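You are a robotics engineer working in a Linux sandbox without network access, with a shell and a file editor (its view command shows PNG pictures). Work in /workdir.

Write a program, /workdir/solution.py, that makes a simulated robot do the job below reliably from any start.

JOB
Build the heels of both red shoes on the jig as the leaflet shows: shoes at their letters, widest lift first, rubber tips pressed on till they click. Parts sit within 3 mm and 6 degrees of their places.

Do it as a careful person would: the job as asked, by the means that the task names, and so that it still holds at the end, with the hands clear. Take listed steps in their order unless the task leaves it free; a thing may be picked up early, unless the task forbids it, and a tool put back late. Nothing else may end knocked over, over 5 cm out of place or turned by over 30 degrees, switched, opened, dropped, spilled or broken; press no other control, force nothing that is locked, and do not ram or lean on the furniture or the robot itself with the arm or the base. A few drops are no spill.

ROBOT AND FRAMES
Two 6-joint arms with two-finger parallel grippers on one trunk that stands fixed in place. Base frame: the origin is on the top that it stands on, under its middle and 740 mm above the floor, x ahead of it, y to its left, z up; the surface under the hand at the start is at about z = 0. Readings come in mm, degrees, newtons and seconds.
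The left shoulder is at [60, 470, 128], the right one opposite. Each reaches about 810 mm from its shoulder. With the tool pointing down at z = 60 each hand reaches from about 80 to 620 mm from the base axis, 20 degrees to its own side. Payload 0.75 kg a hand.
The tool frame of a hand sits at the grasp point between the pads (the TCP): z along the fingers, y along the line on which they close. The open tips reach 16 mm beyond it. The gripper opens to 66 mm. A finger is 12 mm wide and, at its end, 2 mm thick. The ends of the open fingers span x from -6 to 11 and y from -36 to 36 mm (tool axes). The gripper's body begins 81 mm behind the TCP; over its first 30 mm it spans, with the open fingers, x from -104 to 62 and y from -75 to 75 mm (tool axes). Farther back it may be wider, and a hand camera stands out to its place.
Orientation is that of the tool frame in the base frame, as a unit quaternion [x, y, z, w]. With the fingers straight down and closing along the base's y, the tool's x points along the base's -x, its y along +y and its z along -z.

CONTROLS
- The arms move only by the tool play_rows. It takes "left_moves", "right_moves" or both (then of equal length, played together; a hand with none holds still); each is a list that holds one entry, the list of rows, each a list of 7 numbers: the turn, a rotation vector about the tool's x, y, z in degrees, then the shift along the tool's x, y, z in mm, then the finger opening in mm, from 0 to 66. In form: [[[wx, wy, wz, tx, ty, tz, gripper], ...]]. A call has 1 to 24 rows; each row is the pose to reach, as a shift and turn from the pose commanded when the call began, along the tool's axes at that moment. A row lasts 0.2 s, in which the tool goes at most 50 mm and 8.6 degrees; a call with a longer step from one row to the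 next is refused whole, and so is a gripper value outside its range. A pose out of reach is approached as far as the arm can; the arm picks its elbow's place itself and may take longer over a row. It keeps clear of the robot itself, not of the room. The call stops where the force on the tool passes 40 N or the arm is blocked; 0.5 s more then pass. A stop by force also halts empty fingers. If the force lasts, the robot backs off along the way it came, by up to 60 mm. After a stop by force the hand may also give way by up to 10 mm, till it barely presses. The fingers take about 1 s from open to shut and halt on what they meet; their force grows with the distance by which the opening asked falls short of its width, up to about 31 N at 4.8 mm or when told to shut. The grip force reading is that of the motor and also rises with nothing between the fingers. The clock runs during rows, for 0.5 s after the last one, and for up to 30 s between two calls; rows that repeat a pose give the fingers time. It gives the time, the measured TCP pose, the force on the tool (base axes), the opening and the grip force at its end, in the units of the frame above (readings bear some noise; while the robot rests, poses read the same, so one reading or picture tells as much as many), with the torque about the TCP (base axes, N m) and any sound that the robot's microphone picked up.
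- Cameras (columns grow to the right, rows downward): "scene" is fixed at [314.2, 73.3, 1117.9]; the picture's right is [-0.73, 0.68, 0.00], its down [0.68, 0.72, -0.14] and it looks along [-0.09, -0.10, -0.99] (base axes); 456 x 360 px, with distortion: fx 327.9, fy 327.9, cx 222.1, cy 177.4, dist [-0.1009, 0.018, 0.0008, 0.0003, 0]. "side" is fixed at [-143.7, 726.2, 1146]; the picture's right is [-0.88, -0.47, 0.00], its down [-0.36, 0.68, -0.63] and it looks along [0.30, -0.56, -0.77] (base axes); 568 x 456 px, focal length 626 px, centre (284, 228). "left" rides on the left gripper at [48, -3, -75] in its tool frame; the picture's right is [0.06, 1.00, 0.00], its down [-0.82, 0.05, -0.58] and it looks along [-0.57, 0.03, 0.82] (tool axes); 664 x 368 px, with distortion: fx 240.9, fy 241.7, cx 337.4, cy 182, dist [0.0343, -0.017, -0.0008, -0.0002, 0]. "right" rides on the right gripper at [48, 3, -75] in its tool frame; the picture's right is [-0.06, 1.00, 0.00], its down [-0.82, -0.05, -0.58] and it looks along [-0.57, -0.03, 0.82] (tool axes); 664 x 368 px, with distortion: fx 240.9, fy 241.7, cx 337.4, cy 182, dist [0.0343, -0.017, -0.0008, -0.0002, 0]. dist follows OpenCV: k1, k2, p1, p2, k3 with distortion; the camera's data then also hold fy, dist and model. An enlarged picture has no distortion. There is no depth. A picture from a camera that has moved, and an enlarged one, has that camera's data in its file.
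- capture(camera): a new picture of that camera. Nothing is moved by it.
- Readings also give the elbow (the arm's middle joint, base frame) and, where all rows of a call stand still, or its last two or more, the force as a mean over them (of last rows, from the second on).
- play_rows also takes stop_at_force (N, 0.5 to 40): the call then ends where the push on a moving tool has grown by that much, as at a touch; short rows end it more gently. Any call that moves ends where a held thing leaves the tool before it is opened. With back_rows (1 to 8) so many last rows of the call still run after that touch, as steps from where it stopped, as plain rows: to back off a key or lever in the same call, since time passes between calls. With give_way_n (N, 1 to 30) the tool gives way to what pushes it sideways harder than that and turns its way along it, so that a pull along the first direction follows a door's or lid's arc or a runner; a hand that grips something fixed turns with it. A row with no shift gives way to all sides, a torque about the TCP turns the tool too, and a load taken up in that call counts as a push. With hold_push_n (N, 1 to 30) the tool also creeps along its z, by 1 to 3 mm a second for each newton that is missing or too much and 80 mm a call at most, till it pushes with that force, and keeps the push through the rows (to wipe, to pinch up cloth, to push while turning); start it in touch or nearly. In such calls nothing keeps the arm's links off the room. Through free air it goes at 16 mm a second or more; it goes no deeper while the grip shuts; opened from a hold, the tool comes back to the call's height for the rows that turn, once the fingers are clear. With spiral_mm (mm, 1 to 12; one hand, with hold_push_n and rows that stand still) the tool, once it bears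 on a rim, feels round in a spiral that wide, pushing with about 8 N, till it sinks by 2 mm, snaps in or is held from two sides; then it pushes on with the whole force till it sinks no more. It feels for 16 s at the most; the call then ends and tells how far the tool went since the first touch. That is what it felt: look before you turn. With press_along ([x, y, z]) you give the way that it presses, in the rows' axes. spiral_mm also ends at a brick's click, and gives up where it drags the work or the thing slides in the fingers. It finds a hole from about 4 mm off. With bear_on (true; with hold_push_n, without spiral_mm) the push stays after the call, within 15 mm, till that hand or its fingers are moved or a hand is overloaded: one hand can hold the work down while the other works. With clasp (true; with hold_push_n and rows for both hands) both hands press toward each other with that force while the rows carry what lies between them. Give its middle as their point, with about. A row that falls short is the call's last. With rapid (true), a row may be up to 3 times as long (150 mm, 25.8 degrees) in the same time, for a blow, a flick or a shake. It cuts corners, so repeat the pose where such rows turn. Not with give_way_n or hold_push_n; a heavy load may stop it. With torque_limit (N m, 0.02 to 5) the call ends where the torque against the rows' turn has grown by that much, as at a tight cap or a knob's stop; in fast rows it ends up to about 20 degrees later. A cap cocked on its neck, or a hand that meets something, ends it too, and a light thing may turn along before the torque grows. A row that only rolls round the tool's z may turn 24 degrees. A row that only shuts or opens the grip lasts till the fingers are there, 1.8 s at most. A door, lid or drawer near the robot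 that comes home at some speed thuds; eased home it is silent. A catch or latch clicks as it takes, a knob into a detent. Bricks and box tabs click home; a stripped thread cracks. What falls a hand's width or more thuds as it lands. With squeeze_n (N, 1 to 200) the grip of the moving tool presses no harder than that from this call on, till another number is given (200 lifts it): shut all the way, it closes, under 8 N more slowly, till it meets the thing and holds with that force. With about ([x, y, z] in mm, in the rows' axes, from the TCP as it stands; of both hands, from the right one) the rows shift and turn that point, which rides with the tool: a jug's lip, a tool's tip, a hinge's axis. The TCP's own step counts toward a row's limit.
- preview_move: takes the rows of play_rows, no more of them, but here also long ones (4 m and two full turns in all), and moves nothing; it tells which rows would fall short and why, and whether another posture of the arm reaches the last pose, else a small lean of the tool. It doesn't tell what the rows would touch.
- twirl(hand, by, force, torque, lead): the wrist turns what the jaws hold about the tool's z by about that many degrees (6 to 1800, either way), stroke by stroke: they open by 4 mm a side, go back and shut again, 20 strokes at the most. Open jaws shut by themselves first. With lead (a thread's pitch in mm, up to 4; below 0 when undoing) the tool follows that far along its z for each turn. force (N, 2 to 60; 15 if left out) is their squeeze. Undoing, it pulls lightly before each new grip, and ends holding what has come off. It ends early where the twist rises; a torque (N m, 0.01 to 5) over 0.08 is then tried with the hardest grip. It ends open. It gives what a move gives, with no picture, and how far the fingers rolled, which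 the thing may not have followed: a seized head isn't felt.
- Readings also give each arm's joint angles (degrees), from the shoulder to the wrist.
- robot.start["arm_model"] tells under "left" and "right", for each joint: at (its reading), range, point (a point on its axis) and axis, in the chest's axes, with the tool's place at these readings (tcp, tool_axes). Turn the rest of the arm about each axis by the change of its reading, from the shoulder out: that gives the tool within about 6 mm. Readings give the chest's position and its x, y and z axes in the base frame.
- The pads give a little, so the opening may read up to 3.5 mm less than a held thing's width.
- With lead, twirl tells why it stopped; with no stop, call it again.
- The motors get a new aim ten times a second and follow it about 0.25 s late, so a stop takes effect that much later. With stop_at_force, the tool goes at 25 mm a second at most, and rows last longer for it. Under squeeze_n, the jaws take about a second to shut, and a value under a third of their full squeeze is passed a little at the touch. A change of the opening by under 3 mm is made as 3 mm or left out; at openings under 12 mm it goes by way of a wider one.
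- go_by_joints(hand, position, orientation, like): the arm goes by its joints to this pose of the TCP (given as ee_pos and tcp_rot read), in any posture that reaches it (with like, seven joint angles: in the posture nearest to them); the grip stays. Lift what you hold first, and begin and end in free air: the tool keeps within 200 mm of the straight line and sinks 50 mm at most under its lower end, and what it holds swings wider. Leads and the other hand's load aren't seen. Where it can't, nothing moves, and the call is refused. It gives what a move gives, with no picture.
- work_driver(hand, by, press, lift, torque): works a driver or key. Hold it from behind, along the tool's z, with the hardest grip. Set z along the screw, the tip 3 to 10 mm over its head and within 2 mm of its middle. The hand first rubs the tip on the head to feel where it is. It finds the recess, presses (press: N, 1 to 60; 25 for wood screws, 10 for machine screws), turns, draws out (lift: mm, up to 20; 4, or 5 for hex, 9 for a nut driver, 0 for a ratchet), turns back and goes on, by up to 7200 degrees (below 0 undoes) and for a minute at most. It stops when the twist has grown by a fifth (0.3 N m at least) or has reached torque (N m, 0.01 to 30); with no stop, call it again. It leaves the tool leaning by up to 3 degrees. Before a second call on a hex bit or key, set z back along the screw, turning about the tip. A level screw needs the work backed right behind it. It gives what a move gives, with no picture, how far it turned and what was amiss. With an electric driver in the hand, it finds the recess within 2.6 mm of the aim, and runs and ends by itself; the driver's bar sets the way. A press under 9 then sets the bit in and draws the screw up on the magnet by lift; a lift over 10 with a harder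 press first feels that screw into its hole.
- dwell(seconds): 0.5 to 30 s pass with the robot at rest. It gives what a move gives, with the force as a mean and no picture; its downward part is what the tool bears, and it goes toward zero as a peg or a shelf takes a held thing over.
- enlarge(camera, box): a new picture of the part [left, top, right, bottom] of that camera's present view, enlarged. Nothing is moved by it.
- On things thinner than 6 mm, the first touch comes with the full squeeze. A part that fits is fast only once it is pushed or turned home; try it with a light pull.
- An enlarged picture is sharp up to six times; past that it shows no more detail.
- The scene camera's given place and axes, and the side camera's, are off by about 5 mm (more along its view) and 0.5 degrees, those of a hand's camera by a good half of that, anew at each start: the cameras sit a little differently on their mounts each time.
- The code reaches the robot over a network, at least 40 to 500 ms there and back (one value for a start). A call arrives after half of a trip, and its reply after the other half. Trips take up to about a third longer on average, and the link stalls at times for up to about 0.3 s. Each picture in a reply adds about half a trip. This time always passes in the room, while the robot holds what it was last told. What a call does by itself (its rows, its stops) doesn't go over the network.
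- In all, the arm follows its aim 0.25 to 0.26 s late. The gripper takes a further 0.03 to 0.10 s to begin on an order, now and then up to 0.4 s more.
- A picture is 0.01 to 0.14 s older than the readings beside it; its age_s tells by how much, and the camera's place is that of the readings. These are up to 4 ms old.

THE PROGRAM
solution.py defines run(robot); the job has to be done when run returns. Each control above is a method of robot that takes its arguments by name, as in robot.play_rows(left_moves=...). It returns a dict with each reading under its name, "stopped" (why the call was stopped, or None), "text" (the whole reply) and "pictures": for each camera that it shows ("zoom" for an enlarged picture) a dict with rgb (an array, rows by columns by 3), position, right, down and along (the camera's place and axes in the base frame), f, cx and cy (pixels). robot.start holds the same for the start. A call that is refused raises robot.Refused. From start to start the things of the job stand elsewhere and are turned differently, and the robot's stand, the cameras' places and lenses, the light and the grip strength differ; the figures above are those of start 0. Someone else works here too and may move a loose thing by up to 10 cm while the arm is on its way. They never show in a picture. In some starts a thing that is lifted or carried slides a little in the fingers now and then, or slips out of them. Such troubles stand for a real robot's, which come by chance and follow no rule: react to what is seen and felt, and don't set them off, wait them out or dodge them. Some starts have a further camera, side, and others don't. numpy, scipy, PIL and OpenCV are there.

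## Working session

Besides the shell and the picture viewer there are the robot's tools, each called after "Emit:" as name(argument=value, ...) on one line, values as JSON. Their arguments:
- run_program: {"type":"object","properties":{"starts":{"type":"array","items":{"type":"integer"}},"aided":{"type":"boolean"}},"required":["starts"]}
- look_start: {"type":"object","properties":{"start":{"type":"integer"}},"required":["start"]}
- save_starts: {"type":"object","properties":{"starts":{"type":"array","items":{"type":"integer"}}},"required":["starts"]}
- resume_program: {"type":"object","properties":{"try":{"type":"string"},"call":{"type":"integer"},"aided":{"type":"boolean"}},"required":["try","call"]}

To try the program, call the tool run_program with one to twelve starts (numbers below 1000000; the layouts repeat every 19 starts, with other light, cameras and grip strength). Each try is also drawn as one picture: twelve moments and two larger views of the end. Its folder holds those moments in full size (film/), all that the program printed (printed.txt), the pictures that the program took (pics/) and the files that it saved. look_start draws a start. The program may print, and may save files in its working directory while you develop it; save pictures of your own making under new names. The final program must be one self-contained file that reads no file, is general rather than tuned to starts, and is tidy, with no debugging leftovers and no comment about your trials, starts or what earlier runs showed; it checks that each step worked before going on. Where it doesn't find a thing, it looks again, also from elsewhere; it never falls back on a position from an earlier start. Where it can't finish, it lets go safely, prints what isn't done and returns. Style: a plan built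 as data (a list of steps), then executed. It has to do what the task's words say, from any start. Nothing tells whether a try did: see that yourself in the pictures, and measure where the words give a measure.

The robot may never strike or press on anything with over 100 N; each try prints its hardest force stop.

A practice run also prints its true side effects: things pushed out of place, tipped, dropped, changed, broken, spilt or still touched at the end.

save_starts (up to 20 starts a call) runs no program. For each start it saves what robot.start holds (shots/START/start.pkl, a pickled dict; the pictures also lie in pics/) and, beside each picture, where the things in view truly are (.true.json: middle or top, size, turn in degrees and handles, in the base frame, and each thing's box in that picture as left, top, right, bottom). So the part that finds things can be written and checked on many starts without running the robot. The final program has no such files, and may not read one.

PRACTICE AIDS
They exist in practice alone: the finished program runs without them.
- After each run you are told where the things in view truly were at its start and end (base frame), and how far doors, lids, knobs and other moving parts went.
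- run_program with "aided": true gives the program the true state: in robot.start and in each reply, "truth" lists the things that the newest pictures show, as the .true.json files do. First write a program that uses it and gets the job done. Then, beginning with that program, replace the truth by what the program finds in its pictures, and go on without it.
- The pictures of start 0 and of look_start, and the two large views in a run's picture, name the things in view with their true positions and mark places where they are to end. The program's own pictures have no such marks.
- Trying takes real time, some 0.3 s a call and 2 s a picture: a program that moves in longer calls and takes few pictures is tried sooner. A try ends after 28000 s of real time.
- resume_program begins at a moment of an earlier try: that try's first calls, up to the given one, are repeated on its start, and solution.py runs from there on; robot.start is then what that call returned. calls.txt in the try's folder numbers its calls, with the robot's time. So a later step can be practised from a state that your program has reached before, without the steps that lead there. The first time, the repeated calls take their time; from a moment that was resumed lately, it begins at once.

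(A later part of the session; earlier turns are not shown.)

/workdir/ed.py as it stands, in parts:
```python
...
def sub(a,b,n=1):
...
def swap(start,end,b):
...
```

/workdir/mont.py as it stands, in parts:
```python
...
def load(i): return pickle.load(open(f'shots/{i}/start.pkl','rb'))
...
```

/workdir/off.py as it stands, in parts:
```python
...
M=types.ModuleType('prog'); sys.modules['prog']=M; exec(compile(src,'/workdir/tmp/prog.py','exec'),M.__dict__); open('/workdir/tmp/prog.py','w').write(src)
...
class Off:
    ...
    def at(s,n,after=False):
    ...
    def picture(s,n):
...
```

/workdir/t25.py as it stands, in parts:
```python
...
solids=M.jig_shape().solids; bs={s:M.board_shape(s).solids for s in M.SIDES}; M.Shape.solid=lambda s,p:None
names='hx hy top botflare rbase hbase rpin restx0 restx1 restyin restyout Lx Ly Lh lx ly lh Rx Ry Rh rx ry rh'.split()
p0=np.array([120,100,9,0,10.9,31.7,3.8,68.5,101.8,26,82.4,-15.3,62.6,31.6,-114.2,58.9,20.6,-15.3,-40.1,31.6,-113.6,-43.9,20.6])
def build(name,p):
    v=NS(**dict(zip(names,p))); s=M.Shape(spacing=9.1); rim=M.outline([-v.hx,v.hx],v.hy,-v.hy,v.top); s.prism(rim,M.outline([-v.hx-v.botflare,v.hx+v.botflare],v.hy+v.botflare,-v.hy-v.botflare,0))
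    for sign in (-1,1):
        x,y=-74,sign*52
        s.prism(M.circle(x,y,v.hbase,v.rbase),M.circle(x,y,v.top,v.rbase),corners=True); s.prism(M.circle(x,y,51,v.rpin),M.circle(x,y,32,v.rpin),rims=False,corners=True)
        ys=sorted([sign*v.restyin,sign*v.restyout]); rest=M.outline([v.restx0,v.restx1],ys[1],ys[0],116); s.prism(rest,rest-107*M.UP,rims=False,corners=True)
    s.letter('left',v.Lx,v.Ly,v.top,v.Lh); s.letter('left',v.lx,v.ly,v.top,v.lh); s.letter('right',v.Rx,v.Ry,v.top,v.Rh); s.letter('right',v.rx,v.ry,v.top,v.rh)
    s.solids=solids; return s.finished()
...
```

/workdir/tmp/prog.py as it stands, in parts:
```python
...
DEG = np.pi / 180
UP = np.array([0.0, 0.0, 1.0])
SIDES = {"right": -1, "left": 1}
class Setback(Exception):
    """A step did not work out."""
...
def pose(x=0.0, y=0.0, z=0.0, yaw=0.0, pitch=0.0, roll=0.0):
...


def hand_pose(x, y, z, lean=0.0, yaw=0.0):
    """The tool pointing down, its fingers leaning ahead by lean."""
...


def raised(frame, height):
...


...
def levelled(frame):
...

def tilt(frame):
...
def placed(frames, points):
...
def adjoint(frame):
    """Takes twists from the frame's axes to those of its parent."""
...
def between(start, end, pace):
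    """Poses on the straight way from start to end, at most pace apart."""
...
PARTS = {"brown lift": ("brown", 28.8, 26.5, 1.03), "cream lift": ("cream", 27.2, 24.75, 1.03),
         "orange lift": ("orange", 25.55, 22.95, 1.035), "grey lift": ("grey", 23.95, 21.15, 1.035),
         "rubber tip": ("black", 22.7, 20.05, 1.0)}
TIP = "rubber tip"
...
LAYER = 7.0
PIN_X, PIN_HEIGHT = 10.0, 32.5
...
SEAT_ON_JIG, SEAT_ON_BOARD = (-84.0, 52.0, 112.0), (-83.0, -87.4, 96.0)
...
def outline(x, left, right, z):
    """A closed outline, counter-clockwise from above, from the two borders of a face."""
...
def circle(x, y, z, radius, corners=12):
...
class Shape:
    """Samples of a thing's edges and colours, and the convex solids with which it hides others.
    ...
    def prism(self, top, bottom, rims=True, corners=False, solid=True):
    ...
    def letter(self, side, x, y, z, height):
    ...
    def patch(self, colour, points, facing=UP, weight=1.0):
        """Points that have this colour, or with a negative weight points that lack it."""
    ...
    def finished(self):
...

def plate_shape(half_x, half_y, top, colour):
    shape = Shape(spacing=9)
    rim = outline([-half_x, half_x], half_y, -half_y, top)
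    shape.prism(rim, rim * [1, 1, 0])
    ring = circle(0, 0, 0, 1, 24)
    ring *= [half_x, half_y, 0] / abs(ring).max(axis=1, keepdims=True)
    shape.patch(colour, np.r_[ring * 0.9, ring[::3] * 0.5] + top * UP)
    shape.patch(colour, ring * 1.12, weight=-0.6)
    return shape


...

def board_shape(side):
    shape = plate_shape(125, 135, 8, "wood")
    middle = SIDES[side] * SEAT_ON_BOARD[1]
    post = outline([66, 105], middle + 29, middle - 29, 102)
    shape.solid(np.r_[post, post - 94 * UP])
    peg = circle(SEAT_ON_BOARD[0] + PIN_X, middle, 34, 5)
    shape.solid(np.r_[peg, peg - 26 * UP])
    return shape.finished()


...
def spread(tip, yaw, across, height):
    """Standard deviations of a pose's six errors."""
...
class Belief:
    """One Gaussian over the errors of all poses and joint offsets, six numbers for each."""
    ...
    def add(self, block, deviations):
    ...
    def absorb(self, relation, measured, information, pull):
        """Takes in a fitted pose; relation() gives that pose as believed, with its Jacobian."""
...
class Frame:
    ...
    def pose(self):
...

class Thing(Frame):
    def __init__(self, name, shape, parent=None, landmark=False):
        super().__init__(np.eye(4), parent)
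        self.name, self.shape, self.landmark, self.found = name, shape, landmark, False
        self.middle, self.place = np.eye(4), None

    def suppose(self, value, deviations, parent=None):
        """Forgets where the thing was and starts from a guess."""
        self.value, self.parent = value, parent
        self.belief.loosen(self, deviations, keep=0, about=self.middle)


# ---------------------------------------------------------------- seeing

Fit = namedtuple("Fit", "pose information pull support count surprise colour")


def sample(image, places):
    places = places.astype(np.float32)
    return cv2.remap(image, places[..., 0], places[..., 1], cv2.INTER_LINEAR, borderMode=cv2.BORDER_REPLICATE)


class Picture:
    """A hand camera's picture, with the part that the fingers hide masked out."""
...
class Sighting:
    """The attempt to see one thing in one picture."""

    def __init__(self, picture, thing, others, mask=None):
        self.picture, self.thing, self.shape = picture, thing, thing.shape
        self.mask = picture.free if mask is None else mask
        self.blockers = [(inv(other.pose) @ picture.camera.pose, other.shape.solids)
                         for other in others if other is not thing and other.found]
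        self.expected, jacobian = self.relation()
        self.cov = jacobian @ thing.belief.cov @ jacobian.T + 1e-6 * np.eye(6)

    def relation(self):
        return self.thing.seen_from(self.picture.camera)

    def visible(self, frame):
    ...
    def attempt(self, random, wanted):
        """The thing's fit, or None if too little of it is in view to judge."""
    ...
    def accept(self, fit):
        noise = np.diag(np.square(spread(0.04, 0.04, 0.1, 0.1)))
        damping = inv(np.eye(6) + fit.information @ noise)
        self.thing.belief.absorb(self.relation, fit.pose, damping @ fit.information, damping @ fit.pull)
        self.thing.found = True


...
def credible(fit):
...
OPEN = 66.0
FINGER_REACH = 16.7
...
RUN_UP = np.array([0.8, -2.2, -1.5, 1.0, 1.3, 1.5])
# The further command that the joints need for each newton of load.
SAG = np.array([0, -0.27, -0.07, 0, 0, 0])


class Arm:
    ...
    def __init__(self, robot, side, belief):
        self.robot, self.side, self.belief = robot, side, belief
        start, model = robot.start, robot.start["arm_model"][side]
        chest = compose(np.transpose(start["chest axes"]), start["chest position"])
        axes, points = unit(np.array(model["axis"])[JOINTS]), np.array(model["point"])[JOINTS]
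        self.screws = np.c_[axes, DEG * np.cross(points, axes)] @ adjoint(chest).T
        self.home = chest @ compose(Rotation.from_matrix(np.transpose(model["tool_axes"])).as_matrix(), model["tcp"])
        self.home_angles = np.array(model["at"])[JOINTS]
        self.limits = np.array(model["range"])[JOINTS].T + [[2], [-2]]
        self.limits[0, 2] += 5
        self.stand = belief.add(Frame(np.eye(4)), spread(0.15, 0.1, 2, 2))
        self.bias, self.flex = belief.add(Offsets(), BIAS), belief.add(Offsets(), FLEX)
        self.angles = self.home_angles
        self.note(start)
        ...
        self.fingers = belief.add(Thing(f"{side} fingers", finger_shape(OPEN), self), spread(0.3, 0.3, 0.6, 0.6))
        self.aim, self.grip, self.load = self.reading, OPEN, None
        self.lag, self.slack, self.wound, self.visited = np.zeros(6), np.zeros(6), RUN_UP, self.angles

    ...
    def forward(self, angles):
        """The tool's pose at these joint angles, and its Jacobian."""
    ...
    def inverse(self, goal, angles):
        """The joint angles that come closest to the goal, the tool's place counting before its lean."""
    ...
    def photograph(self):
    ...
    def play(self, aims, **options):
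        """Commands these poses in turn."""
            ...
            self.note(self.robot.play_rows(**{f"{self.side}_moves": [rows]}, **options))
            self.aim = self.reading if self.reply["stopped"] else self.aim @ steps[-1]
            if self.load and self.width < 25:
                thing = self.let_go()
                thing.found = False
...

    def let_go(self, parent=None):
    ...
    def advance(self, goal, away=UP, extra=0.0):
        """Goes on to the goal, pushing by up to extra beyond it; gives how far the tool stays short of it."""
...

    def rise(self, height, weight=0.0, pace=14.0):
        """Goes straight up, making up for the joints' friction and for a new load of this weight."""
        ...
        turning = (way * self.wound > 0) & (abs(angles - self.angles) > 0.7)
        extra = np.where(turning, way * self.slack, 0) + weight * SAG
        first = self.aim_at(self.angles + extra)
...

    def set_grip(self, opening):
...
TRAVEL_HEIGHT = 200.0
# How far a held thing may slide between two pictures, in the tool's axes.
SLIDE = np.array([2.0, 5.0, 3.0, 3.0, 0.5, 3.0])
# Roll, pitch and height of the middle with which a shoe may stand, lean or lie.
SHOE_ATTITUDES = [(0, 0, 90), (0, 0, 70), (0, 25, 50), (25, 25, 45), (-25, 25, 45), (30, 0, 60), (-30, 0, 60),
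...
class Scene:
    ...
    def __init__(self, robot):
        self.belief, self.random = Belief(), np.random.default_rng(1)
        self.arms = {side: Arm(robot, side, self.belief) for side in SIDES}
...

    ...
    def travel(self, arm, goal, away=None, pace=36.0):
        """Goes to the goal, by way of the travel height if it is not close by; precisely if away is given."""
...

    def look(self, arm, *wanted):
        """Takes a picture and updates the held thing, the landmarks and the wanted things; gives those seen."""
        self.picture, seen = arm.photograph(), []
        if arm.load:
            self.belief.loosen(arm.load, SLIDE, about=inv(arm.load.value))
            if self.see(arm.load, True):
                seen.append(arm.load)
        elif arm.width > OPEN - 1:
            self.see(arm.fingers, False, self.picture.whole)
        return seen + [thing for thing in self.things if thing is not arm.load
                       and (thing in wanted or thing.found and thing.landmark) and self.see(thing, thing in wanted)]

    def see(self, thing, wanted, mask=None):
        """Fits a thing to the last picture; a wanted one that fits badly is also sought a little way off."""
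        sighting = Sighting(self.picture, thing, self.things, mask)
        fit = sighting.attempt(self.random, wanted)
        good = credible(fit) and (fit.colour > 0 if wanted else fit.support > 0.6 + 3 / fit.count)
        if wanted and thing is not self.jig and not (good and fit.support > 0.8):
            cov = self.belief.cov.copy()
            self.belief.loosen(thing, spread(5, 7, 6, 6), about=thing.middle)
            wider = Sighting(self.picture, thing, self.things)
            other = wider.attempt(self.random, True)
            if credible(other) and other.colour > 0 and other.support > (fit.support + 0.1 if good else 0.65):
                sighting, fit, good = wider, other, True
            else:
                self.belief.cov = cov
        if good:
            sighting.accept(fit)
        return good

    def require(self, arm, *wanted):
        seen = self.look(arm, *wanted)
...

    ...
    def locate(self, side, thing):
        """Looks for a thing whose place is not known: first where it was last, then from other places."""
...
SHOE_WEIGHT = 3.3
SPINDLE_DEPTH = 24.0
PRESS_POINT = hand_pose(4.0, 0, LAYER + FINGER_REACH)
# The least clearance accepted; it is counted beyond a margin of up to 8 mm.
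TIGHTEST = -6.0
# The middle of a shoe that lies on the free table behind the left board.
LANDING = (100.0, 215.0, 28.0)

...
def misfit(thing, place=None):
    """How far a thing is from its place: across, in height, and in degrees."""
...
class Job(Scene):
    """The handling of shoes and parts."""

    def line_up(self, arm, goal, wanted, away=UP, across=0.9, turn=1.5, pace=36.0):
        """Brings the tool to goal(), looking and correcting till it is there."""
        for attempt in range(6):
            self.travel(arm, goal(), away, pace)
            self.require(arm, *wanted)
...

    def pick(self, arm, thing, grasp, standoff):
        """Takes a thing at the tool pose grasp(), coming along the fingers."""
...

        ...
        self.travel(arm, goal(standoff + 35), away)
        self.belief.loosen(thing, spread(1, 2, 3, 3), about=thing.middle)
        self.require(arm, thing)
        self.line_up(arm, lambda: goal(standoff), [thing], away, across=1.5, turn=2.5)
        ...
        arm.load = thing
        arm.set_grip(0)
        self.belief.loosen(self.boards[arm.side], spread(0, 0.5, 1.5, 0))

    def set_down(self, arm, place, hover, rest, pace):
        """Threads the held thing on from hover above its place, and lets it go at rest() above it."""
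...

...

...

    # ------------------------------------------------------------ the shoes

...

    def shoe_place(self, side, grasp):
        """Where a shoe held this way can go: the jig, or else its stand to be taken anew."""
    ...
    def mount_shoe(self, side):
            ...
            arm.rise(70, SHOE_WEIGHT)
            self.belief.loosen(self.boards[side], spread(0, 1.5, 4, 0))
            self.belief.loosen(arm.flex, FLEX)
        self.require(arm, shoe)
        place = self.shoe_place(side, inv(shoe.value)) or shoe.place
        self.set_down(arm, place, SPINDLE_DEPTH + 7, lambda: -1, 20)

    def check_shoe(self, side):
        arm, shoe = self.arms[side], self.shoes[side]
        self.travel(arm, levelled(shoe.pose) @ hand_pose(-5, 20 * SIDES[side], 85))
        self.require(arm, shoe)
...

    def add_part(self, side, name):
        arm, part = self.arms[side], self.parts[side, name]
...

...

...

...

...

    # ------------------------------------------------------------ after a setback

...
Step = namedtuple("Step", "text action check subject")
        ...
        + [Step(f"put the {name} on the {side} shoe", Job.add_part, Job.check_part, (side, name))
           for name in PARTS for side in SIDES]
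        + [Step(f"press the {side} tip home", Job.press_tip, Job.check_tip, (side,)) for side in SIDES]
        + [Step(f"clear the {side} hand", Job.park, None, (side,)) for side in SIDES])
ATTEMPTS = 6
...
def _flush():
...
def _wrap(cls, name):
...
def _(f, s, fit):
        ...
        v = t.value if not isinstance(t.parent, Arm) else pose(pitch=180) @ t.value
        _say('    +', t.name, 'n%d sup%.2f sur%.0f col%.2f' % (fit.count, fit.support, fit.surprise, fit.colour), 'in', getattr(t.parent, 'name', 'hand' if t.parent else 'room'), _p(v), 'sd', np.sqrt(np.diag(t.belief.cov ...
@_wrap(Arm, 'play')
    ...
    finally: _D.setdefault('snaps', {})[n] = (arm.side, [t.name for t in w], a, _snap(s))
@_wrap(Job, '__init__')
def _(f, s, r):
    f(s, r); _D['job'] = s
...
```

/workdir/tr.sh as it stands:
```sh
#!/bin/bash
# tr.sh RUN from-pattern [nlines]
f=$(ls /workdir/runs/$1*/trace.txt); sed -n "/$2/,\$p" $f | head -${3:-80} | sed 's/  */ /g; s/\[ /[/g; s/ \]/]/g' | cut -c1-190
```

View /workdir/tmp/a.png

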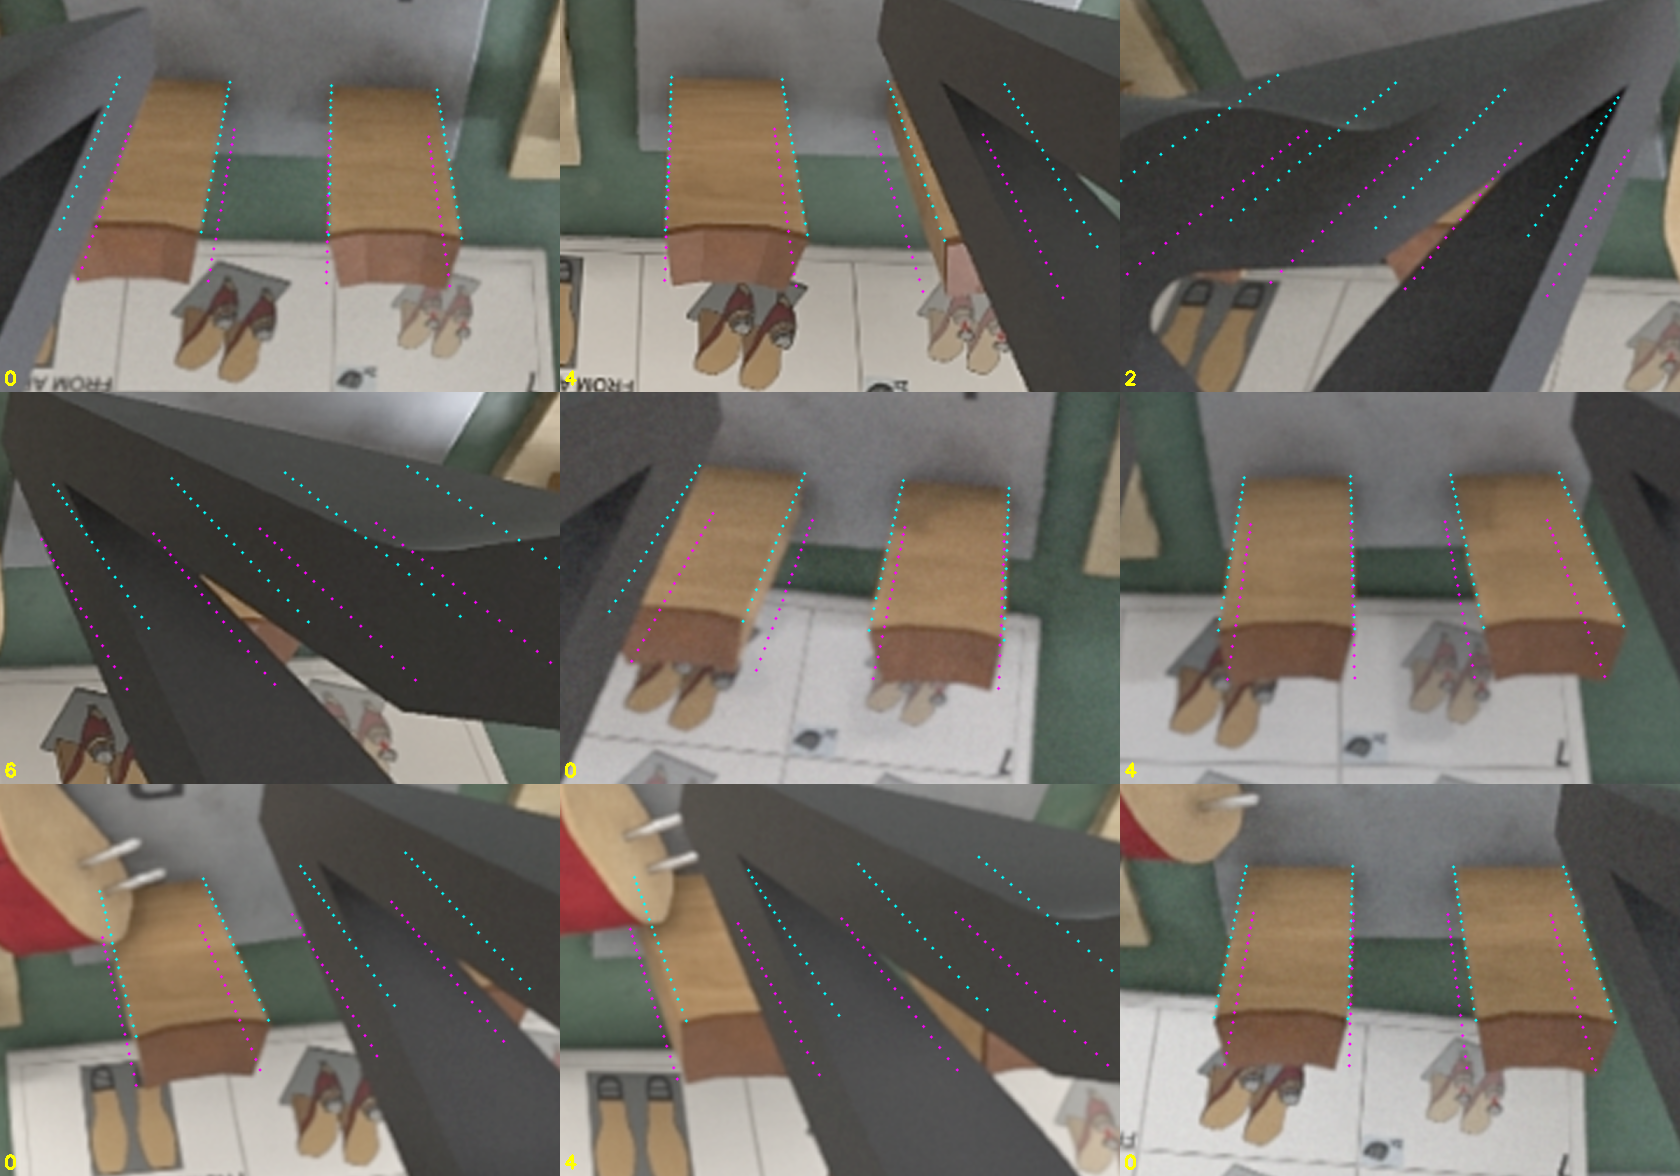

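```bash
cd /workdir && sed -i "s/rx ry rh'.split()/rx ry rh yin1 yout1'.split()/; s/-113.6,-43.9,20.6\])/-113.6,-43.9,20.6,30.5,77.5])/; s/rest=M.outline(\[v.restx0,v.restx1\],ys\[1\],ys\[0\],116)/y1=sorted([sign*v.yin1,sign*v.yout1]); rest=M.outline([v.restx0,v.restx1],[ys[1],y1[1]],[ys[0],y1[0]],116)/; /^del views/,\$d" t25.py && python t25.py
```

```text
0 105 support 0.843 mad 0.328
1 105 support 0.923 mad 0.234
2 105 support 0.926 mad 0.206
3 105 support 0.930 mad 0.199
4 105 support 0.931 mad 0.195
5 105 support 0.949 mad 0.185
{'hx': (119.95, 0.03), 'hy': (99.75, 0.03), 'top': (9.6, 0.08), 'botflare': (-1.17, 0.11), 'rbase': (10.96, 0.01), 'hbase': (31.49, 0.09), 'rpin': (3.97, 0.02), 'restx0': (68.68, 0.08), 'restx1': (101.8, 1.0), 'restyin': (26.4, 0.06), 'restyout': (82.66, 0.06), 'Lx': (-15.48, 0.04), 'Ly': (63.81, 0.04), 'Lh': (32.4, 0.08), 'lx': (-114.35, 0.03), 'ly': (59.89, 0.04), 'lh': (21.02, 0.08), 'Rx': (-15.16, 0.05), 'Ry': (-38.84, 0.03), 'Rh': (31.68, 0.05), 'rx': (-114.11, 0.04), 'ry': (-43.51, 0.03), 'rh': (20.47, 0.04), 'yin1': (30.5, 1.0), 'yout1': (77.5, 1.0)}
jig [([-78, -53, 46], 5, 11)]
```

```bash
cd /workdir && python - <<'E'
from ed import *
swap('def plate_shape(','def board_shape','''def plate_shape(half_x, half_y, top, bevel, colour):
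    shape = Shape(spacing=9)
    shape.prism(outline([-half_x, half_x], half_y, -half_y, top),
                outline([bevel - half_x, half_x - bevel], half_y - bevel, bevel - half_y, 0))
    ring = circle(0, 0, 0, 1, 24)
    ring *= [half_x, half_y, 0] / abs(ring).max(axis=1, keepdims=True)
    shape.patch(colour, np.r_[ring * 0.9, ring[::3] * 0.5] + top * UP)
    shape.patch(colour, ring * 1.12, weight=-0.6)
    return shape


def jig_shape():
    top = 9.5
    shape = plate_shape(120, 99.8, top, 1.1, "steel")
    for sign in SIDES.values():
        x, y = SEAT_ON_JIG[0] + PIN_X, sign * SEAT_ON_JIG[1]
        shape.prism(circle(x, y, 31.5, 11), circle(x, y, top, 11), corners=True)
        shape.prism(circle(x, y, 51, 4), circle(x, y, 32, 4), rims=False, corners=True)
        middle, half = sign * np.array([54.5, 54]), np.array([28.1, 23.5])
        rest = outline([68.7, 101.8], middle + half, middle - half, 116)
        shape.prism(rest, rest - 107 * UP, rims=False, corners=True)
    shape.letter("left", -15.5, 63.8, top, 32.4)
    shape.letter("left", -114.35, 59.9, top, 21)
    shape.letter("right", -15.15, -38.85, top, 31.7)
    shape.letter("right", -114.1, -43.5, top, 20.5)
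    return shape.finished()


''')
sub('plate_shape(125, 135, 8, "wood")','plate_shape(125.2, 135.3, 7.8, 0.4, "wood")')
E
./tr.sh 016_start3 'STEP set the right shoe' 75 | cut -c1-150 | grep -v -E 'board|^ -'
```

```text
STEP set the right shoe on the jig call 23
 == grasp [58. 3.6 2.] ypr[0. -12. 0.]
 play right 14 t62 [306.2 -147.2 165.1] ypr[0.2 -12. -1.3] trail [-1.4 2.5 4.6] F [-0.4 0.7 2.5] w 65.9 
PIC 8 right call 25 tool [306.3 -147.5 165.3] ypr[0.2 -12. -1.3] cpu 20
 + right shoe n114 sup0.90 sur1 col0.45 in room [263. -151.9 95.3] ypr[0.3 -0.2 -0.2] sd [0.2 0.2 0.2 1.3 1.1 0.5]
 play right 10 t66 [314.7 -148.9 127.7] ypr[0.6 -12.4 -0.2] trail [-0.6 2.3 3.9] F [0.6 1.3 2.1] w 65.9 
PIC 9 right call 27 tool [314.9 -149.2 127.9] ypr[0.5 -12.3 -0.2] cpu 20
 + right shoe n113 sup0.89 sur8 col0.45 in room [263.2 -151.7 94.9] ypr[0.4 -0.2 -0.2] sd [0.1 0.1 0.2 1.3 1.1 0.4]
 play right 10 t70 [321.2 -147.9 97.3] ypr[0.8 -12.3 -0.4] trail [-0.4 2.7 4.4] F [0.1 0.4 2.3] w 65.9 
 == advance 0.5 miss [0.2 0.1 0.6]
PIC 10 right call 29 tool [321.2 -147.9 97.4] ypr[0.9 -12.2 -0.5] cpu 20
 + right shoe n87 sup0.93 sur4 col0.44 in room [263.1 -151.7 94.8] ypr[0.4 -0.2 -0.2] sd [0.1 0.1 0.2 1.3 1.1 0.4]
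 play right 1 t72 [321.4 -148.7 96.4] ypr[0.6 -12. -0.5] trail [-0.5 2.2 3.3] F [-0.7 1.2 3.5] w 51.4 
 play right 11 t76 [319.9 -151.4 166.4] ypr[0.3 -11.5 -0.5] trail [-2.9 -1.9 -14.6] F [-0.4 1.6 -6.7] w 51.2 
PIC 11 right call 32 tool [320. -151.6 167.] ypr[0.3 -11.6 -0.6] cpu 21
 + right shoe n79 sup0.94 sur0 col0.44 in hand [-57.8 -3.1 10.2] ypr[0.2 11.8 0.2] sd [0.2 0.2 0.2 0.6 0.6 0.6]
 play right 19 t81 [309.9 -17.7 154.] ypr[0.7 -11. -1.2] trail [-2.4 1.8 -0.9] F [0. 0.8 -1.4] w 51.2 
PIC 12 right call 34 tool [310. -17.7 154.4] ypr[0.7 -10.9 -1.2] cpu 21
 + right shoe n79 sup0.94 sur0 col0.45 in hand [-57.9 -3.1 10.4] ypr[0.1 11.9 0.2] sd [0.2 0.2 0.2 0.6 0.6 0.6]
 play right 11 t85 [311. -18. 145.2] ypr[-0.1 -12. -0.1] trail [-1.6 1.1 -0.5] F [1. -0.3 -0.8] w 51.2 
PIC 13 right call 36 tool [311.2 -17.9 145.4] ypr[-0.1 -12. -0.] cpu 21
 + right shoe n81 sup0.90 sur0 col0.44 in hand [-57.8 -3.1 10.4] ypr[0.1 12. 0.2] sd [0.2 0.2 0.2 0.6 0.6 0.6]
 play right 11 t89 [309.7 -16.7 144.6] ypr[-0.1 -12.2 -0.2] trail [-2. 1.6 -0.8] F [0.2 0.5 -1.7] w 51.2 
PIC 14 right call 38 tool [309.9 -16.7 144.4] ypr[0. -12.2 -0.2] cpu 22
 + right shoe n81 sup0.95 sur0 col0.45 in hand [-57.7 -3.1 10.5] ypr[0.1 12.1 0.2] sd [0.2 0.2 0.2 0.6 0.6 0.6]
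 play right 6 t92 [311.5 -18.5 131.2] ypr[-0.1 -12.2 -0.3] trail [-0.4 0.2 0.7] F [0.9 0.4 1.7] w 51.2 
 play right 3 t93 [313.1 -18.9 130.] ypr[-0.1 -12.4 -0.3] trail [1.2 -0.2 1.1] F [0.8 0.7 2.3] w 51.2 
 == advance 0.2 miss [3. -1.6 0.2]
PIC 15 right call 41 tool [313.2 -19.1 130.2] ypr[-0.1 -12.4 -0.3] cpu 22
 + right shoe n76 sup0.97 sur0 col0.44 in hand [-57. -3.2 12.7] ypr[0.1 14.5 0.8] sd [0.2 0.2 0.2 0.6 0.6 0.6]
 play right 7 t97 [313.9 -22.1 141.9] ypr[0. -11.9 -1.6] trail [-1.8 -2.8 -12.6] F [-2. -4.7 -5.3] w 51.2 
SETBACK the right shoe did not go on call 42
STEP set the right shoe on the jig call 42
PIC 16 right call 43 tool [314. -21.8 142.3] ypr[0.1 -12. -1.6] cpu 23
 + right shoe n76 sup0.97 sur0 col0.44 in hand [-56.8 -3.2 13.] ypr[0.1 14.8 0.9] sd [0.2 0.2 0.2 0.6 0.6 0.6]
 play right 11 t100 [309.7 -17.3 158.5] ypr[0.2 -14.7 -0.9] trail [-1.8 1.3 -2.] F [-1. -2.1 -2.] w 51.2 
PIC 17 right call 45 tool [309.8 -17. 158.7] ypr[0.3 -14.8 -1.] cpu 23
 + right shoe n76 sup0.97 sur0 col0.44 in hand [-56.7 -3.2 13.] ypr[0.1 14.8 0.9] sd [0.2 0.2 0.2 0.6 0.6 0.6]
 play right 10 t104 [308.8 -17.1 145.7] ypr[0.3 -14.9 -0.6] trail [-2.6 1.3 -0.5] F [-0.3 0.4 -1.5] w 51.2 
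PIC 18 right call 47 tool [309. -16.9 146.] ypr[0.3 -14.9 -0.7] cpu 23
 + right shoe n76 sup0.99 sur0 col0.45 in hand [-56.8 -3.2 13.1] ypr[0.1 14.9 0.9] sd [0.2 0.2 0.2 0.6 0.6 0.6]
 play right 7 t107 [310.6 -18.5 129.] ypr[0.2 -14.9 -1.2] trail [-1.4 0. -1.7] F [-0.8 -1.6 -1.5] w 51.2 
 == advance -0.8 miss [0.9 -1.3 -0.8]
PIC 19 right call 49 tool [310.5 -18.6 129.3] ypr[0.3 -14.8 -1.2] cpu 23
 + right shoe n76 sup0.97 sur0 col0.44 in hand [-56.7 -3.2 13.4] ypr[0.1 15.1 0.9] sd [0.2 0.2 0.2 0.6 0.6 0.6]
 play right 7 t110 [311.3 -18.3 112.9] ypr[-0.1 -15. -1.2] trail [-0.6 0.2 -0.8] F [-0.9 1.4 2.2] w 51.2 
 == advance 0.1 miss [1.7 -1.1 0.1]
 play right 1 t111 [312.5 -18.3 112.4] ypr[-0. -15.4 -1.3] trail [0.5 0.2 -1.3] F [-0.4 -1.4 0.] w 65.9 
 play right 10 t114 [314.4 -19.6 173.6] ypr[0. -15.5 -1.7] trail [-0.4 0.1 -13.5] F [-0.5 0.4 -2.3] w 65.9 
 play right 5 t116 [252.3 -40. 190.4] ypr[-0.5 -0.5 -0.9] trail [3.8 1.5 -7.5] F [2.9 6.6 1.5] w 65.9 
PIC 20 right call 54 tool [252.1 -40.3 190.2] ypr[-0.5 -0.4 -1.] cpu 23
 + right shoe n147 sup0.96 sur1 col0.64 in jig [-83.3 -51.9 112.4] ypr[-0.4 0. -0.8] sd [0.2 0.2 0.1 0.3 0.3 0.4]
 play right 11 t121 [292.3 -329.7 238.9] ypr[-0.8 0. 0.2] trail [1.7 1.8 -0.2] F [3.1 2.4 2.3] w 65.9 
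STEP set the left shoe on the jig call 55
 == grasp [58. -3.6 2.] ypr[0. -12. 0.]
 play left 14 t124 [301.5 207.1 166.5] ypr[0.7 -12.9 0.] trail [-2. -1.3 4.2] F [-0.6 -0.9 2.1] w 65.9 
PIC 21 left call 57 tool [301.5 207. 166.7] ypr[0.8 -12.9 0.] cpu 24
 + jig n84 sup0.87 sur18 col0.21 in room [335. 31.5 0.1] ypr[0.1 -0. -0.] sd [0.1 0.1 0.2 1.2 1.1 0.3]
 + left shoe n109 sup0.89 sur2 col0.49 in room [258.9 215.7 99.6] ypr[0.5 -0.1 0.2] sd [0.2 0.2 0.2 1.3 1.1 0.8]
 play left 10 t128 [310.2 212.2 133.7] ypr[0.5 -11.9 0.3] trail [-1.3 -1.7 5.1] F [1.3 -0.9 2.9] w 65.9 
PIC 22 left call 59 tool [310.2 212.2 133.6] ypr[0.6 -12. 0.4] cpu 25
 + left shoe n111 sup0.97 sur3 col0.45 in room [259. 215.6 100.3] ypr[0.5 0.1 0.2] sd [0.2 0.1 0.2 1.3 1.1 0.6]
 play left 10 t132 [316.4 211. 102.2] ypr[0.1 -11.7 0.] trail [-1.3 -3.2 5.2] F [0.3 -0.8 2.5] w 65.9 
 == advance -0.0 miss [-0.3 -1.2 -0.1]
PIC 23 left call 61 tool [316.3 211.3 102.2] ypr[0.3 -11.7 0.2] cpu 25
 + jig n47 sup0.83 sur16 col0.10 in room [335.1 31.6 0.1] ypr[0.1 -0. -0.] sd [0.1 0.1 0.2 1.2 1.1 0.3]
 + left shoe n105 sup0.95 sur0 col0.44 in room [259.8 214.2 99.1] ypr[0.3 0. 0.3] sd [0.2 0.1 0.2 1.3 1.1 0.6]
 play left 1 t135 [317.3 210.5 101.1] ypr[0.1 -11.6 0.1] trail [-0.8 -2.7 4.5] F [0.5 -1.5 5.2] w 51.0 
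 play left 11 t138 [316.9 211.7 168.] ypr[0.8 -11.1 -0.2] trail [-3.5 3.3 -11.] F [0. -0.5 -7.3] w 51.0 
PIC 24 left call 64 tool [316.9 211.7 168.2] ypr[0.8 -11.3 -0.1] cpu 26
```

```bash
cd /workdir && python - <<'E'
from ed import *
# ---- vision: leeway inside the sighting
sub('''    """The attempt to see one thing in one picture."""

    def __init__(self, picture, thing, others, mask=None):
        self.picture, self.thing, self.shape = picture, thing, thing.shape
        self.mask = picture.free if mask is None else mask
''','''    """The attempt to see one thing in one picture, supposing that it may have moved by some leeway."""

    def __init__(self, picture, thing, others, leeway=STILL):
        self.picture, self.thing, self.shape, self.leeway = picture, thing, thing.shape, leeway
        self.mask = picture.free if self.shape.solids else picture.whole
''')
sub('''        self.cov = jacobian @ thing.belief.cov @ jacobian.T + 1e-6 * np.eye(6)
''','''        root = adjoint(self.expected @ thing.pivot) * leeway
        self.cov = jacobian @ thing.belief.cov @ jacobian.T + root @ root.T + 1e-6 * np.eye(6)
''')
sub('''        self.thing.belief.absorb(self.relation''','''        self.thing.loosen(self.leeway)
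        self.thing.belief.absorb(self.relation''')
swap('class Thing(Frame):','# ---------------------------------------------------------------- seeing','''class Thing(Frame):
    """Something that can be seen; its place is where it belongs, as another thing and a pose on that."""

    def __init__(self, name, shape, parent=None, landmark=False):
        super().__init__(np.eye(4), parent)
        self.name, self.shape, self.landmark, self.found = name, shape, landmark, False
        self.middle, self.place = np.eye(4), None

    @property
    def pivot(self):
        """The pose about which the thing moves by chance: the tool's if it is held, else its middle."""
        return inv(self.value) if isinstance(self.parent, Arm) else self.middle

    def loosen(self, deviations, keep=1.0):
        self.belief.loosen(self, deviations, keep, self.pivot)

    def suppose(self, value, deviations, parent=None):
        """Forgets where the thing was and starts from a guess."""
        self.value, self.parent = value, parent
        self.loosen(deviations, keep=0)


''')
sub('''Fit = namedtuple("Fit", "pose information pull support count surprise colour")
''','''Fit = namedtuple("Fit", "pose information pull support count surprise colour")
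STILL = np.zeros(6)
''')
swap('    def look(self, arm, *wanted):','    def require(','''    def look(self, arm, *wanted):
        """Takes a picture and updates the held thing, the landmarks and the wanted things; gives those seen."""
        self.picture = arm.photograph()
        if not arm.load and arm.width > OPEN - 1:
            self.see(arm.fingers)
        seen = [arm.load] if arm.load and self.see(arm.load, SLIDES) else []
        for thing in self.things:
            if thing is not arm.load and (thing in wanted or thing.found and thing.landmark):
                if self.see(thing, NUDGES if thing in wanted else None):
                    seen.append(thing)
        return seen

    def see(self, thing, leeways=None):
        """Fits a thing to the last picture; with leeways it is sought farther and farther off till it fits well."""
        best, support = None, 0
        for leeway in leeways or [STILL]:
            sighting = Sighting(self.picture, thing, self.things, leeway)
            fit = sighting.attempt(self.random, bool(leeways))
            if credible(fit) and (fit.colour > 0 if leeways else fit.support > 0.6 + 3 / fit.count):
                if fit.support > max(support + 0.07, 0.68 * (leeway is not (leeways or [STILL])[0])):
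                    best, support = (sighting, fit), fit.support
            if support > 0.85:
                break
        if best:
            Sighting.accept(*best)
        return bool(best)

''')
sub('''# How far a held thing may slide between two pictures, in the tool's axes.
SLIDE = np.array([2.0, 5.0, 3.0, 3.0, 0.5, 3.0])
''','''# How far a held thing may slide between two pictures, in the tool's axes, and how far others may be nudged.
SLIDES = [np.array([2.0, 5.0, 3.0, 3.0, 0.5, 3.0]) * size for size in (0.08, 1, 3)]
NUDGES = [STILL, spread(5, 7, 6, 6)]
''')
# ---- arm
sub('''# The further command that the joints need for each newton of load.
SAG = np.array([0, -0.27, -0.07, 0, 0, 0])
''','''# How far shoulder and elbow give way, in degrees for each N m.
COMPLIANCE = np.array([0, 0.7, 0.55, 0, 0, 0])
''')
sub('''        self.aim, self.grip, self.load = self.reading, OPEN, None
''','''        self.aim, self.grip, self.load, self.sounds = self.reading, OPEN, None, ""
''')
sub('''            self.aim = self.reading if self.reply["stopped"] else self.aim @ steps[-1]
''','''            self.aim = self.reading if self.reply["stopped"] else self.aim @ steps[-1]
            self.sounds += str(self.reply.get("heard") or "")
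''')
sub('''    def rise(self, height, weight=0.0, pace=14.0):''','''    def effort(self, force):
        """The further command with which the joints pull the tool straight up with this force."""
        frame, jacobian = self.forward(self.angles)
        return force * COMPLIANCE * (adjoint(pose(*-frame[:3, 3])) @ jacobian)[5] / DEG / 1000

    def push(self, forces, done):
        """Pushes straight down with each of these forces in turn till done(), and eases off again."""
        start = self.aim
        angles = self.inverse(start, self.angles)
        for force in forces:
            aim = self.forward(angles - self.effort(force))[0]
            self.play(between(self.aim, aim, 6) + [aim])
            if done():
                break
        self.play(between(self.aim, start, 12))

    def rise(self, height, weight=0.0, pace=14.0):''')
sub('+ weight * SAG','+ self.effort(weight)')
# ---- job
sub('''        self.belief.loosen(thing, spread(1, 2, 3, 3), about=thing.middle)
''','''        thing.loosen(spread(0.3, 1, 2, 1))
''')
sub('''        arm.set_grip(0)
        self.belief.loosen(self.boards[arm.side], spread(0, 0.5, 1.5, 0))''','''        arm.set_grip(0)
        thing.loosen(SETTLING)
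        self.boards[arm.side].loosen(spread(0, 0.5, 1.5, 0))''')
sub('''SPINDLE_DEPTH = 24.0
''','''SPINDLE_DEPTH = 24.0
# How a thing may shift as the fingers close on it, in the tool's axes.
SETTLING = np.array([1.5, 1.0, 2.0, 0.6, 1.5, 0.7])
# How high a tip perches on the pins before it is pressed.
PERCH = 3.3
''')
sub('self.belief.loosen(self.boards[side], spread(0, 1.5, 4, 0))','self.boards[side].loosen(spread(0, 1.5, 4, 0))')
swap('    def set_down(','    # ------------------------------------------------------------ the shoes','''    def set_down(self, arm, place, hover, rest, pace, leeway):
        """Threads the held thing on from hover above its place, and lets it go at rest() above it."""
        thing, (base, own) = arm.load, place

        def goal(height):
            return raised(base.pose @ own, height) @ inv(thing.value)

        self.travel(arm, goal(hover + 15), UP, pace)
        self.require(arm, thing, *[base] * (base is not self.jig))
        self.line_up(arm, lambda: goal(hover), [thing], pace=pace)
        height = max(hover - 15, rest())
        arm.advance(goal(height), extra=2)
        self.require(arm, thing)
        across, above, _ = misfit(thing, place)
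        if across > leeway or above > height + 5:
            arm.rise(20)
            raise Setback(f"the {thing.name} did not go on")
        if height > rest() + 1:
            arm.advance(goal(rest()), extra=6)
        arm.let_go(base)
        arm.set_grip(OPEN)
        arm.rise(hover + 30 - max(rest(), 0))

''')
sub('''        self.require(arm, shoe)
        place = self.shoe_place(side, inv(shoe.value)) or shoe.place
        self.set_down(arm, place, SPINDLE_DEPTH + 7, lambda: -1, 20)
''','''        self.require(arm, shoe)
        base, own = self.shoe_place(side, inv(shoe.value)) or shoe.place
        self.travel(arm, base.pose @ own @ pose(-45, 60 * SIDES[side], 60) @ inv(shoe.value), UP, 20)
        self.look(arm, base)
        self.set_down(arm, (base, own), SPINDLE_DEPTH + 7, lambda: -1, 20, 6)
        shoe.suppose(own, spread(1.5, 1.5, 1.5, 1.5), base)
''')
swap('    def add_part(','    # ------------------------------------------------------------ after a setback','''    def on_pins(self, side, name):
        part = self.parts[side, name]
        across, above, turn = misfit(part)
        return part.found and across < 2 and -2 < above < 2 + (PERCH + 1) * (name == TIP) and turn < 6

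    def add_part(self, side, name):
        arm, shoe, part = self.arms[side], self.shoes[side], self.parts[side, name]
        seat = part.place[1]
        if not arm.load:
            self.locate(side, part)
            if self.on_pins(side, name) and part not in self.refused:
                return
            self.refused.discard(part)
            on_block = abs(part.pose[2, 3] - BLOCK_HEIGHT) < 3.5 and tilt(part.pose) < 4
            grasp = hand_pose(10, 0, FINGER_REACH + (0.7 if not on_block else 0 if name == TIP else -2.5))
            self.pick(arm, part, lambda: (levelled(part.pose) if tilt(part.pose) < 4 else part.pose) @ grasp, 17)
            arm.rise(35)
        self.require(arm, part)

        def rest():
            """The height at which the fingertips still clear the layer below."""
            tips = placed(inv(part.value), np.array([(x, 0, FINGER_REACH) for x in (-2, 8)]))
            return max(name == TIP, -tips[:, 2].min()) + 0.5

        self.set_down(arm, part.place, PIN_HEIGHT + 5 - seat[2, 3], rest, 36, 3.5)
        if name == TIP:
            part.suppose(raised(seat, PERCH), spread(1.5, 1.5, 0.8, 0.8), shoe)
        else:
            part.suppose(seat, spread(0.4, 1, 0.4, 0.4), shoe)

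    def view_heel(self, side, part):
        arm, shoe = self.arms[side], self.shoes[side]
        view = shoe.pose @ part.place[1] @ hand_pose(10, 0, 55)
        if norm((arm.pose - view)[:3, 3]) > 30:
            self.travel(arm, view)
        self.require(arm, shoe, part)

    def check_part(self, side, name):
        part = self.parts[side, name]
        self.view_heel(side, part)
        if not self.on_pins(side, name):
            raise Setback(f"the {part.name} does not sit on the pins")

    def press_tip(self, side):
        arm, shoe, tip = self.arms[side], self.shoes[side], self.parts[side, TIP]

        def goal(height):
            return shoe.pose @ pose(z=misfit(tip)[1] + height) @ tip.place[1] @ PRESS_POINT @ inv(arm.fingers.value)

        def clicked():
            return "snap" in arm.sounds or "click" in arm.sounds

        if tip in self.clicked and self.on_pins(side, TIP):
            return
        self.clicked.discard(tip)
        if tip in self.refused or not self.on_pins(side, TIP):
            self.add_part(side, TIP)
            self.check_part(side, TIP)
        arm.set_grip(0)
        self.line_up(arm, lambda: goal(6), [])
        arm.sounds = ""
        arm.advance(goal(-1.5))
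        arm.push(PRESS_FORCES, lambda: clicked() or arm.force[2] > 33)
        (self.clicked if clicked() else self.refused).add(tip)
        arm.rise(40)
        arm.set_grip(OPEN)
        shoe.loosen(spread(1, 1, 0.5, 0.3))
        tip.suppose(raised(tip.place[1], PERCH * (not clicked())), spread(1, 1, 0.6, 1), shoe)

    def check_tip(self, side):
        tip = self.parts[side, TIP]
        self.check_part(side, TIP)
        if tip not in self.clicked or misfit(tip)[1] > 2:
            raise Setback(f"the {tip.name} has not clicked home")

''')
sub('''    """The handling of shoes and parts."""
''','''    """The handling of shoes and parts."""

    def __init__(self, robot):
        super().__init__(robot)
        self.clicked, self.refused = set(), set()
''')
sub('''PRESS_POINT = hand_pose(4.0, 0, LAYER + FINGER_REACH)
''','''PRESS_POINT = hand_pose(4.0, 0, LAYER + FINGER_REACH)
PRESS_FORCES = range(8, 45, 4)
BLOCK_HEIGHT = 16.0
''')
sub('''           for name in PARTS for side in SIDES]
        + [Step(f"press the {side} tip home", Job.press_tip, Job.check_tip, (side,)) for side in SIDES]
''','''           for name in PARTS if name != TIP for side in SIDES]
        + [step for side in SIDES for step in (
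            Step(f"put the {TIP} on the {side} shoe", Job.add_part, Job.check_part, (side, TIP)),
            Step(f"press the {side} tip home", Job.press_tip, Job.check_tip, (side,)))]
''')
sub("""        self.belief, self.random = Belief(), np.random.default_rng(1)""","""        self.belief, self.random = Belief(), np.random.default_rng(1)""")
sub('''@_wrap(Job, '__init__')
def _(f, s, r):''','''@_wrap(Scene, '__init__')
def _(f, s, r):''')
sub("""'n%d sup%.2f sur%.0f col%.2f' % (fit.count, fit.support, fit.surprise, fit.colour), 'in',""","""'n%d sup%.2f sur%.0f col%.2f' % (fit.count, fit.support, fit.surprise, fit.colour) + ' WIDE%.0f' % s.leeway[1] * bool(s.leeway[1] > 1), 'in',""")
E
cat > t26.py <<'E'
# replay looks at parts with a sane prior
from off import *
for run,ns in (('016_start3',range(97,106)),('016_start4',range(122,140,2))):
    O=Off(run)
    for n in ns:
        j=O.at(n); a=O.arm
        if not a.load: continue
        a.load.suppose(M.inv(M.hand_pose(10.5,0,16.7)),M.SETTLING,a)
        j.look(a)
O=Off('016_start4')
for n in (65,73):
    j=O.at(n); t=O.T['right orange lift']; t.suppose(t.place[1],M.spread(.4,1,.4,.4),t.place[0]); j.look(O.arm,t)
    j=O.at(n); t.suppose(t.place[1],M.spread(2,2,1.5,2.5),t.place[0]); j.look(O.arm,t)
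M._flush()
E
python t26.py | grep -E 'tip|lift' | sed 's/  */ /g' | cut -c1-150
```

```text
Traceback (most recent call last):
  File "<stdin>", line 20, in <module>
  File "/workdir/ed.py", line 11, in swap
    f,s=hits[0]; i=s.index(start); j=s.index(end,i+len(start)) if end else len(s); open(f,'w').write(s[:i]+b+s[j:])
                                     ~~~~~~~^^^^^^^^^^^^^^^^^^
ValueError: substring not found
Traceback (most recent call last):
  File "/workdir/t26.py", line 2, in <module>
    from off import *
  File "/workdir/off.py", line 4, in <module>
    M=types.ModuleType('prog'); sys.modules['prog']=M; exec(compile(src,'/workdir/tmp/prog.py','exec'),M.__dict__); open('/workdir/tmp/prog.py','w').write(src)
                                                       ~~~~^^^^^^^^^^^^^^^^^^^^^^^^^^^^^^^^^^^^^^^^^^^^^^^^^^^^^^^
  File "/workdir/tmp/prog.py", line 625, in <module>
    ...<86 lines>...
  File "/workdir/tmp/prog.py", line 628, in Sighting
    self.mask = picture.free if mask is None else mask
                                                  ^^^^
NameError: name 'STILL' is not defined
```

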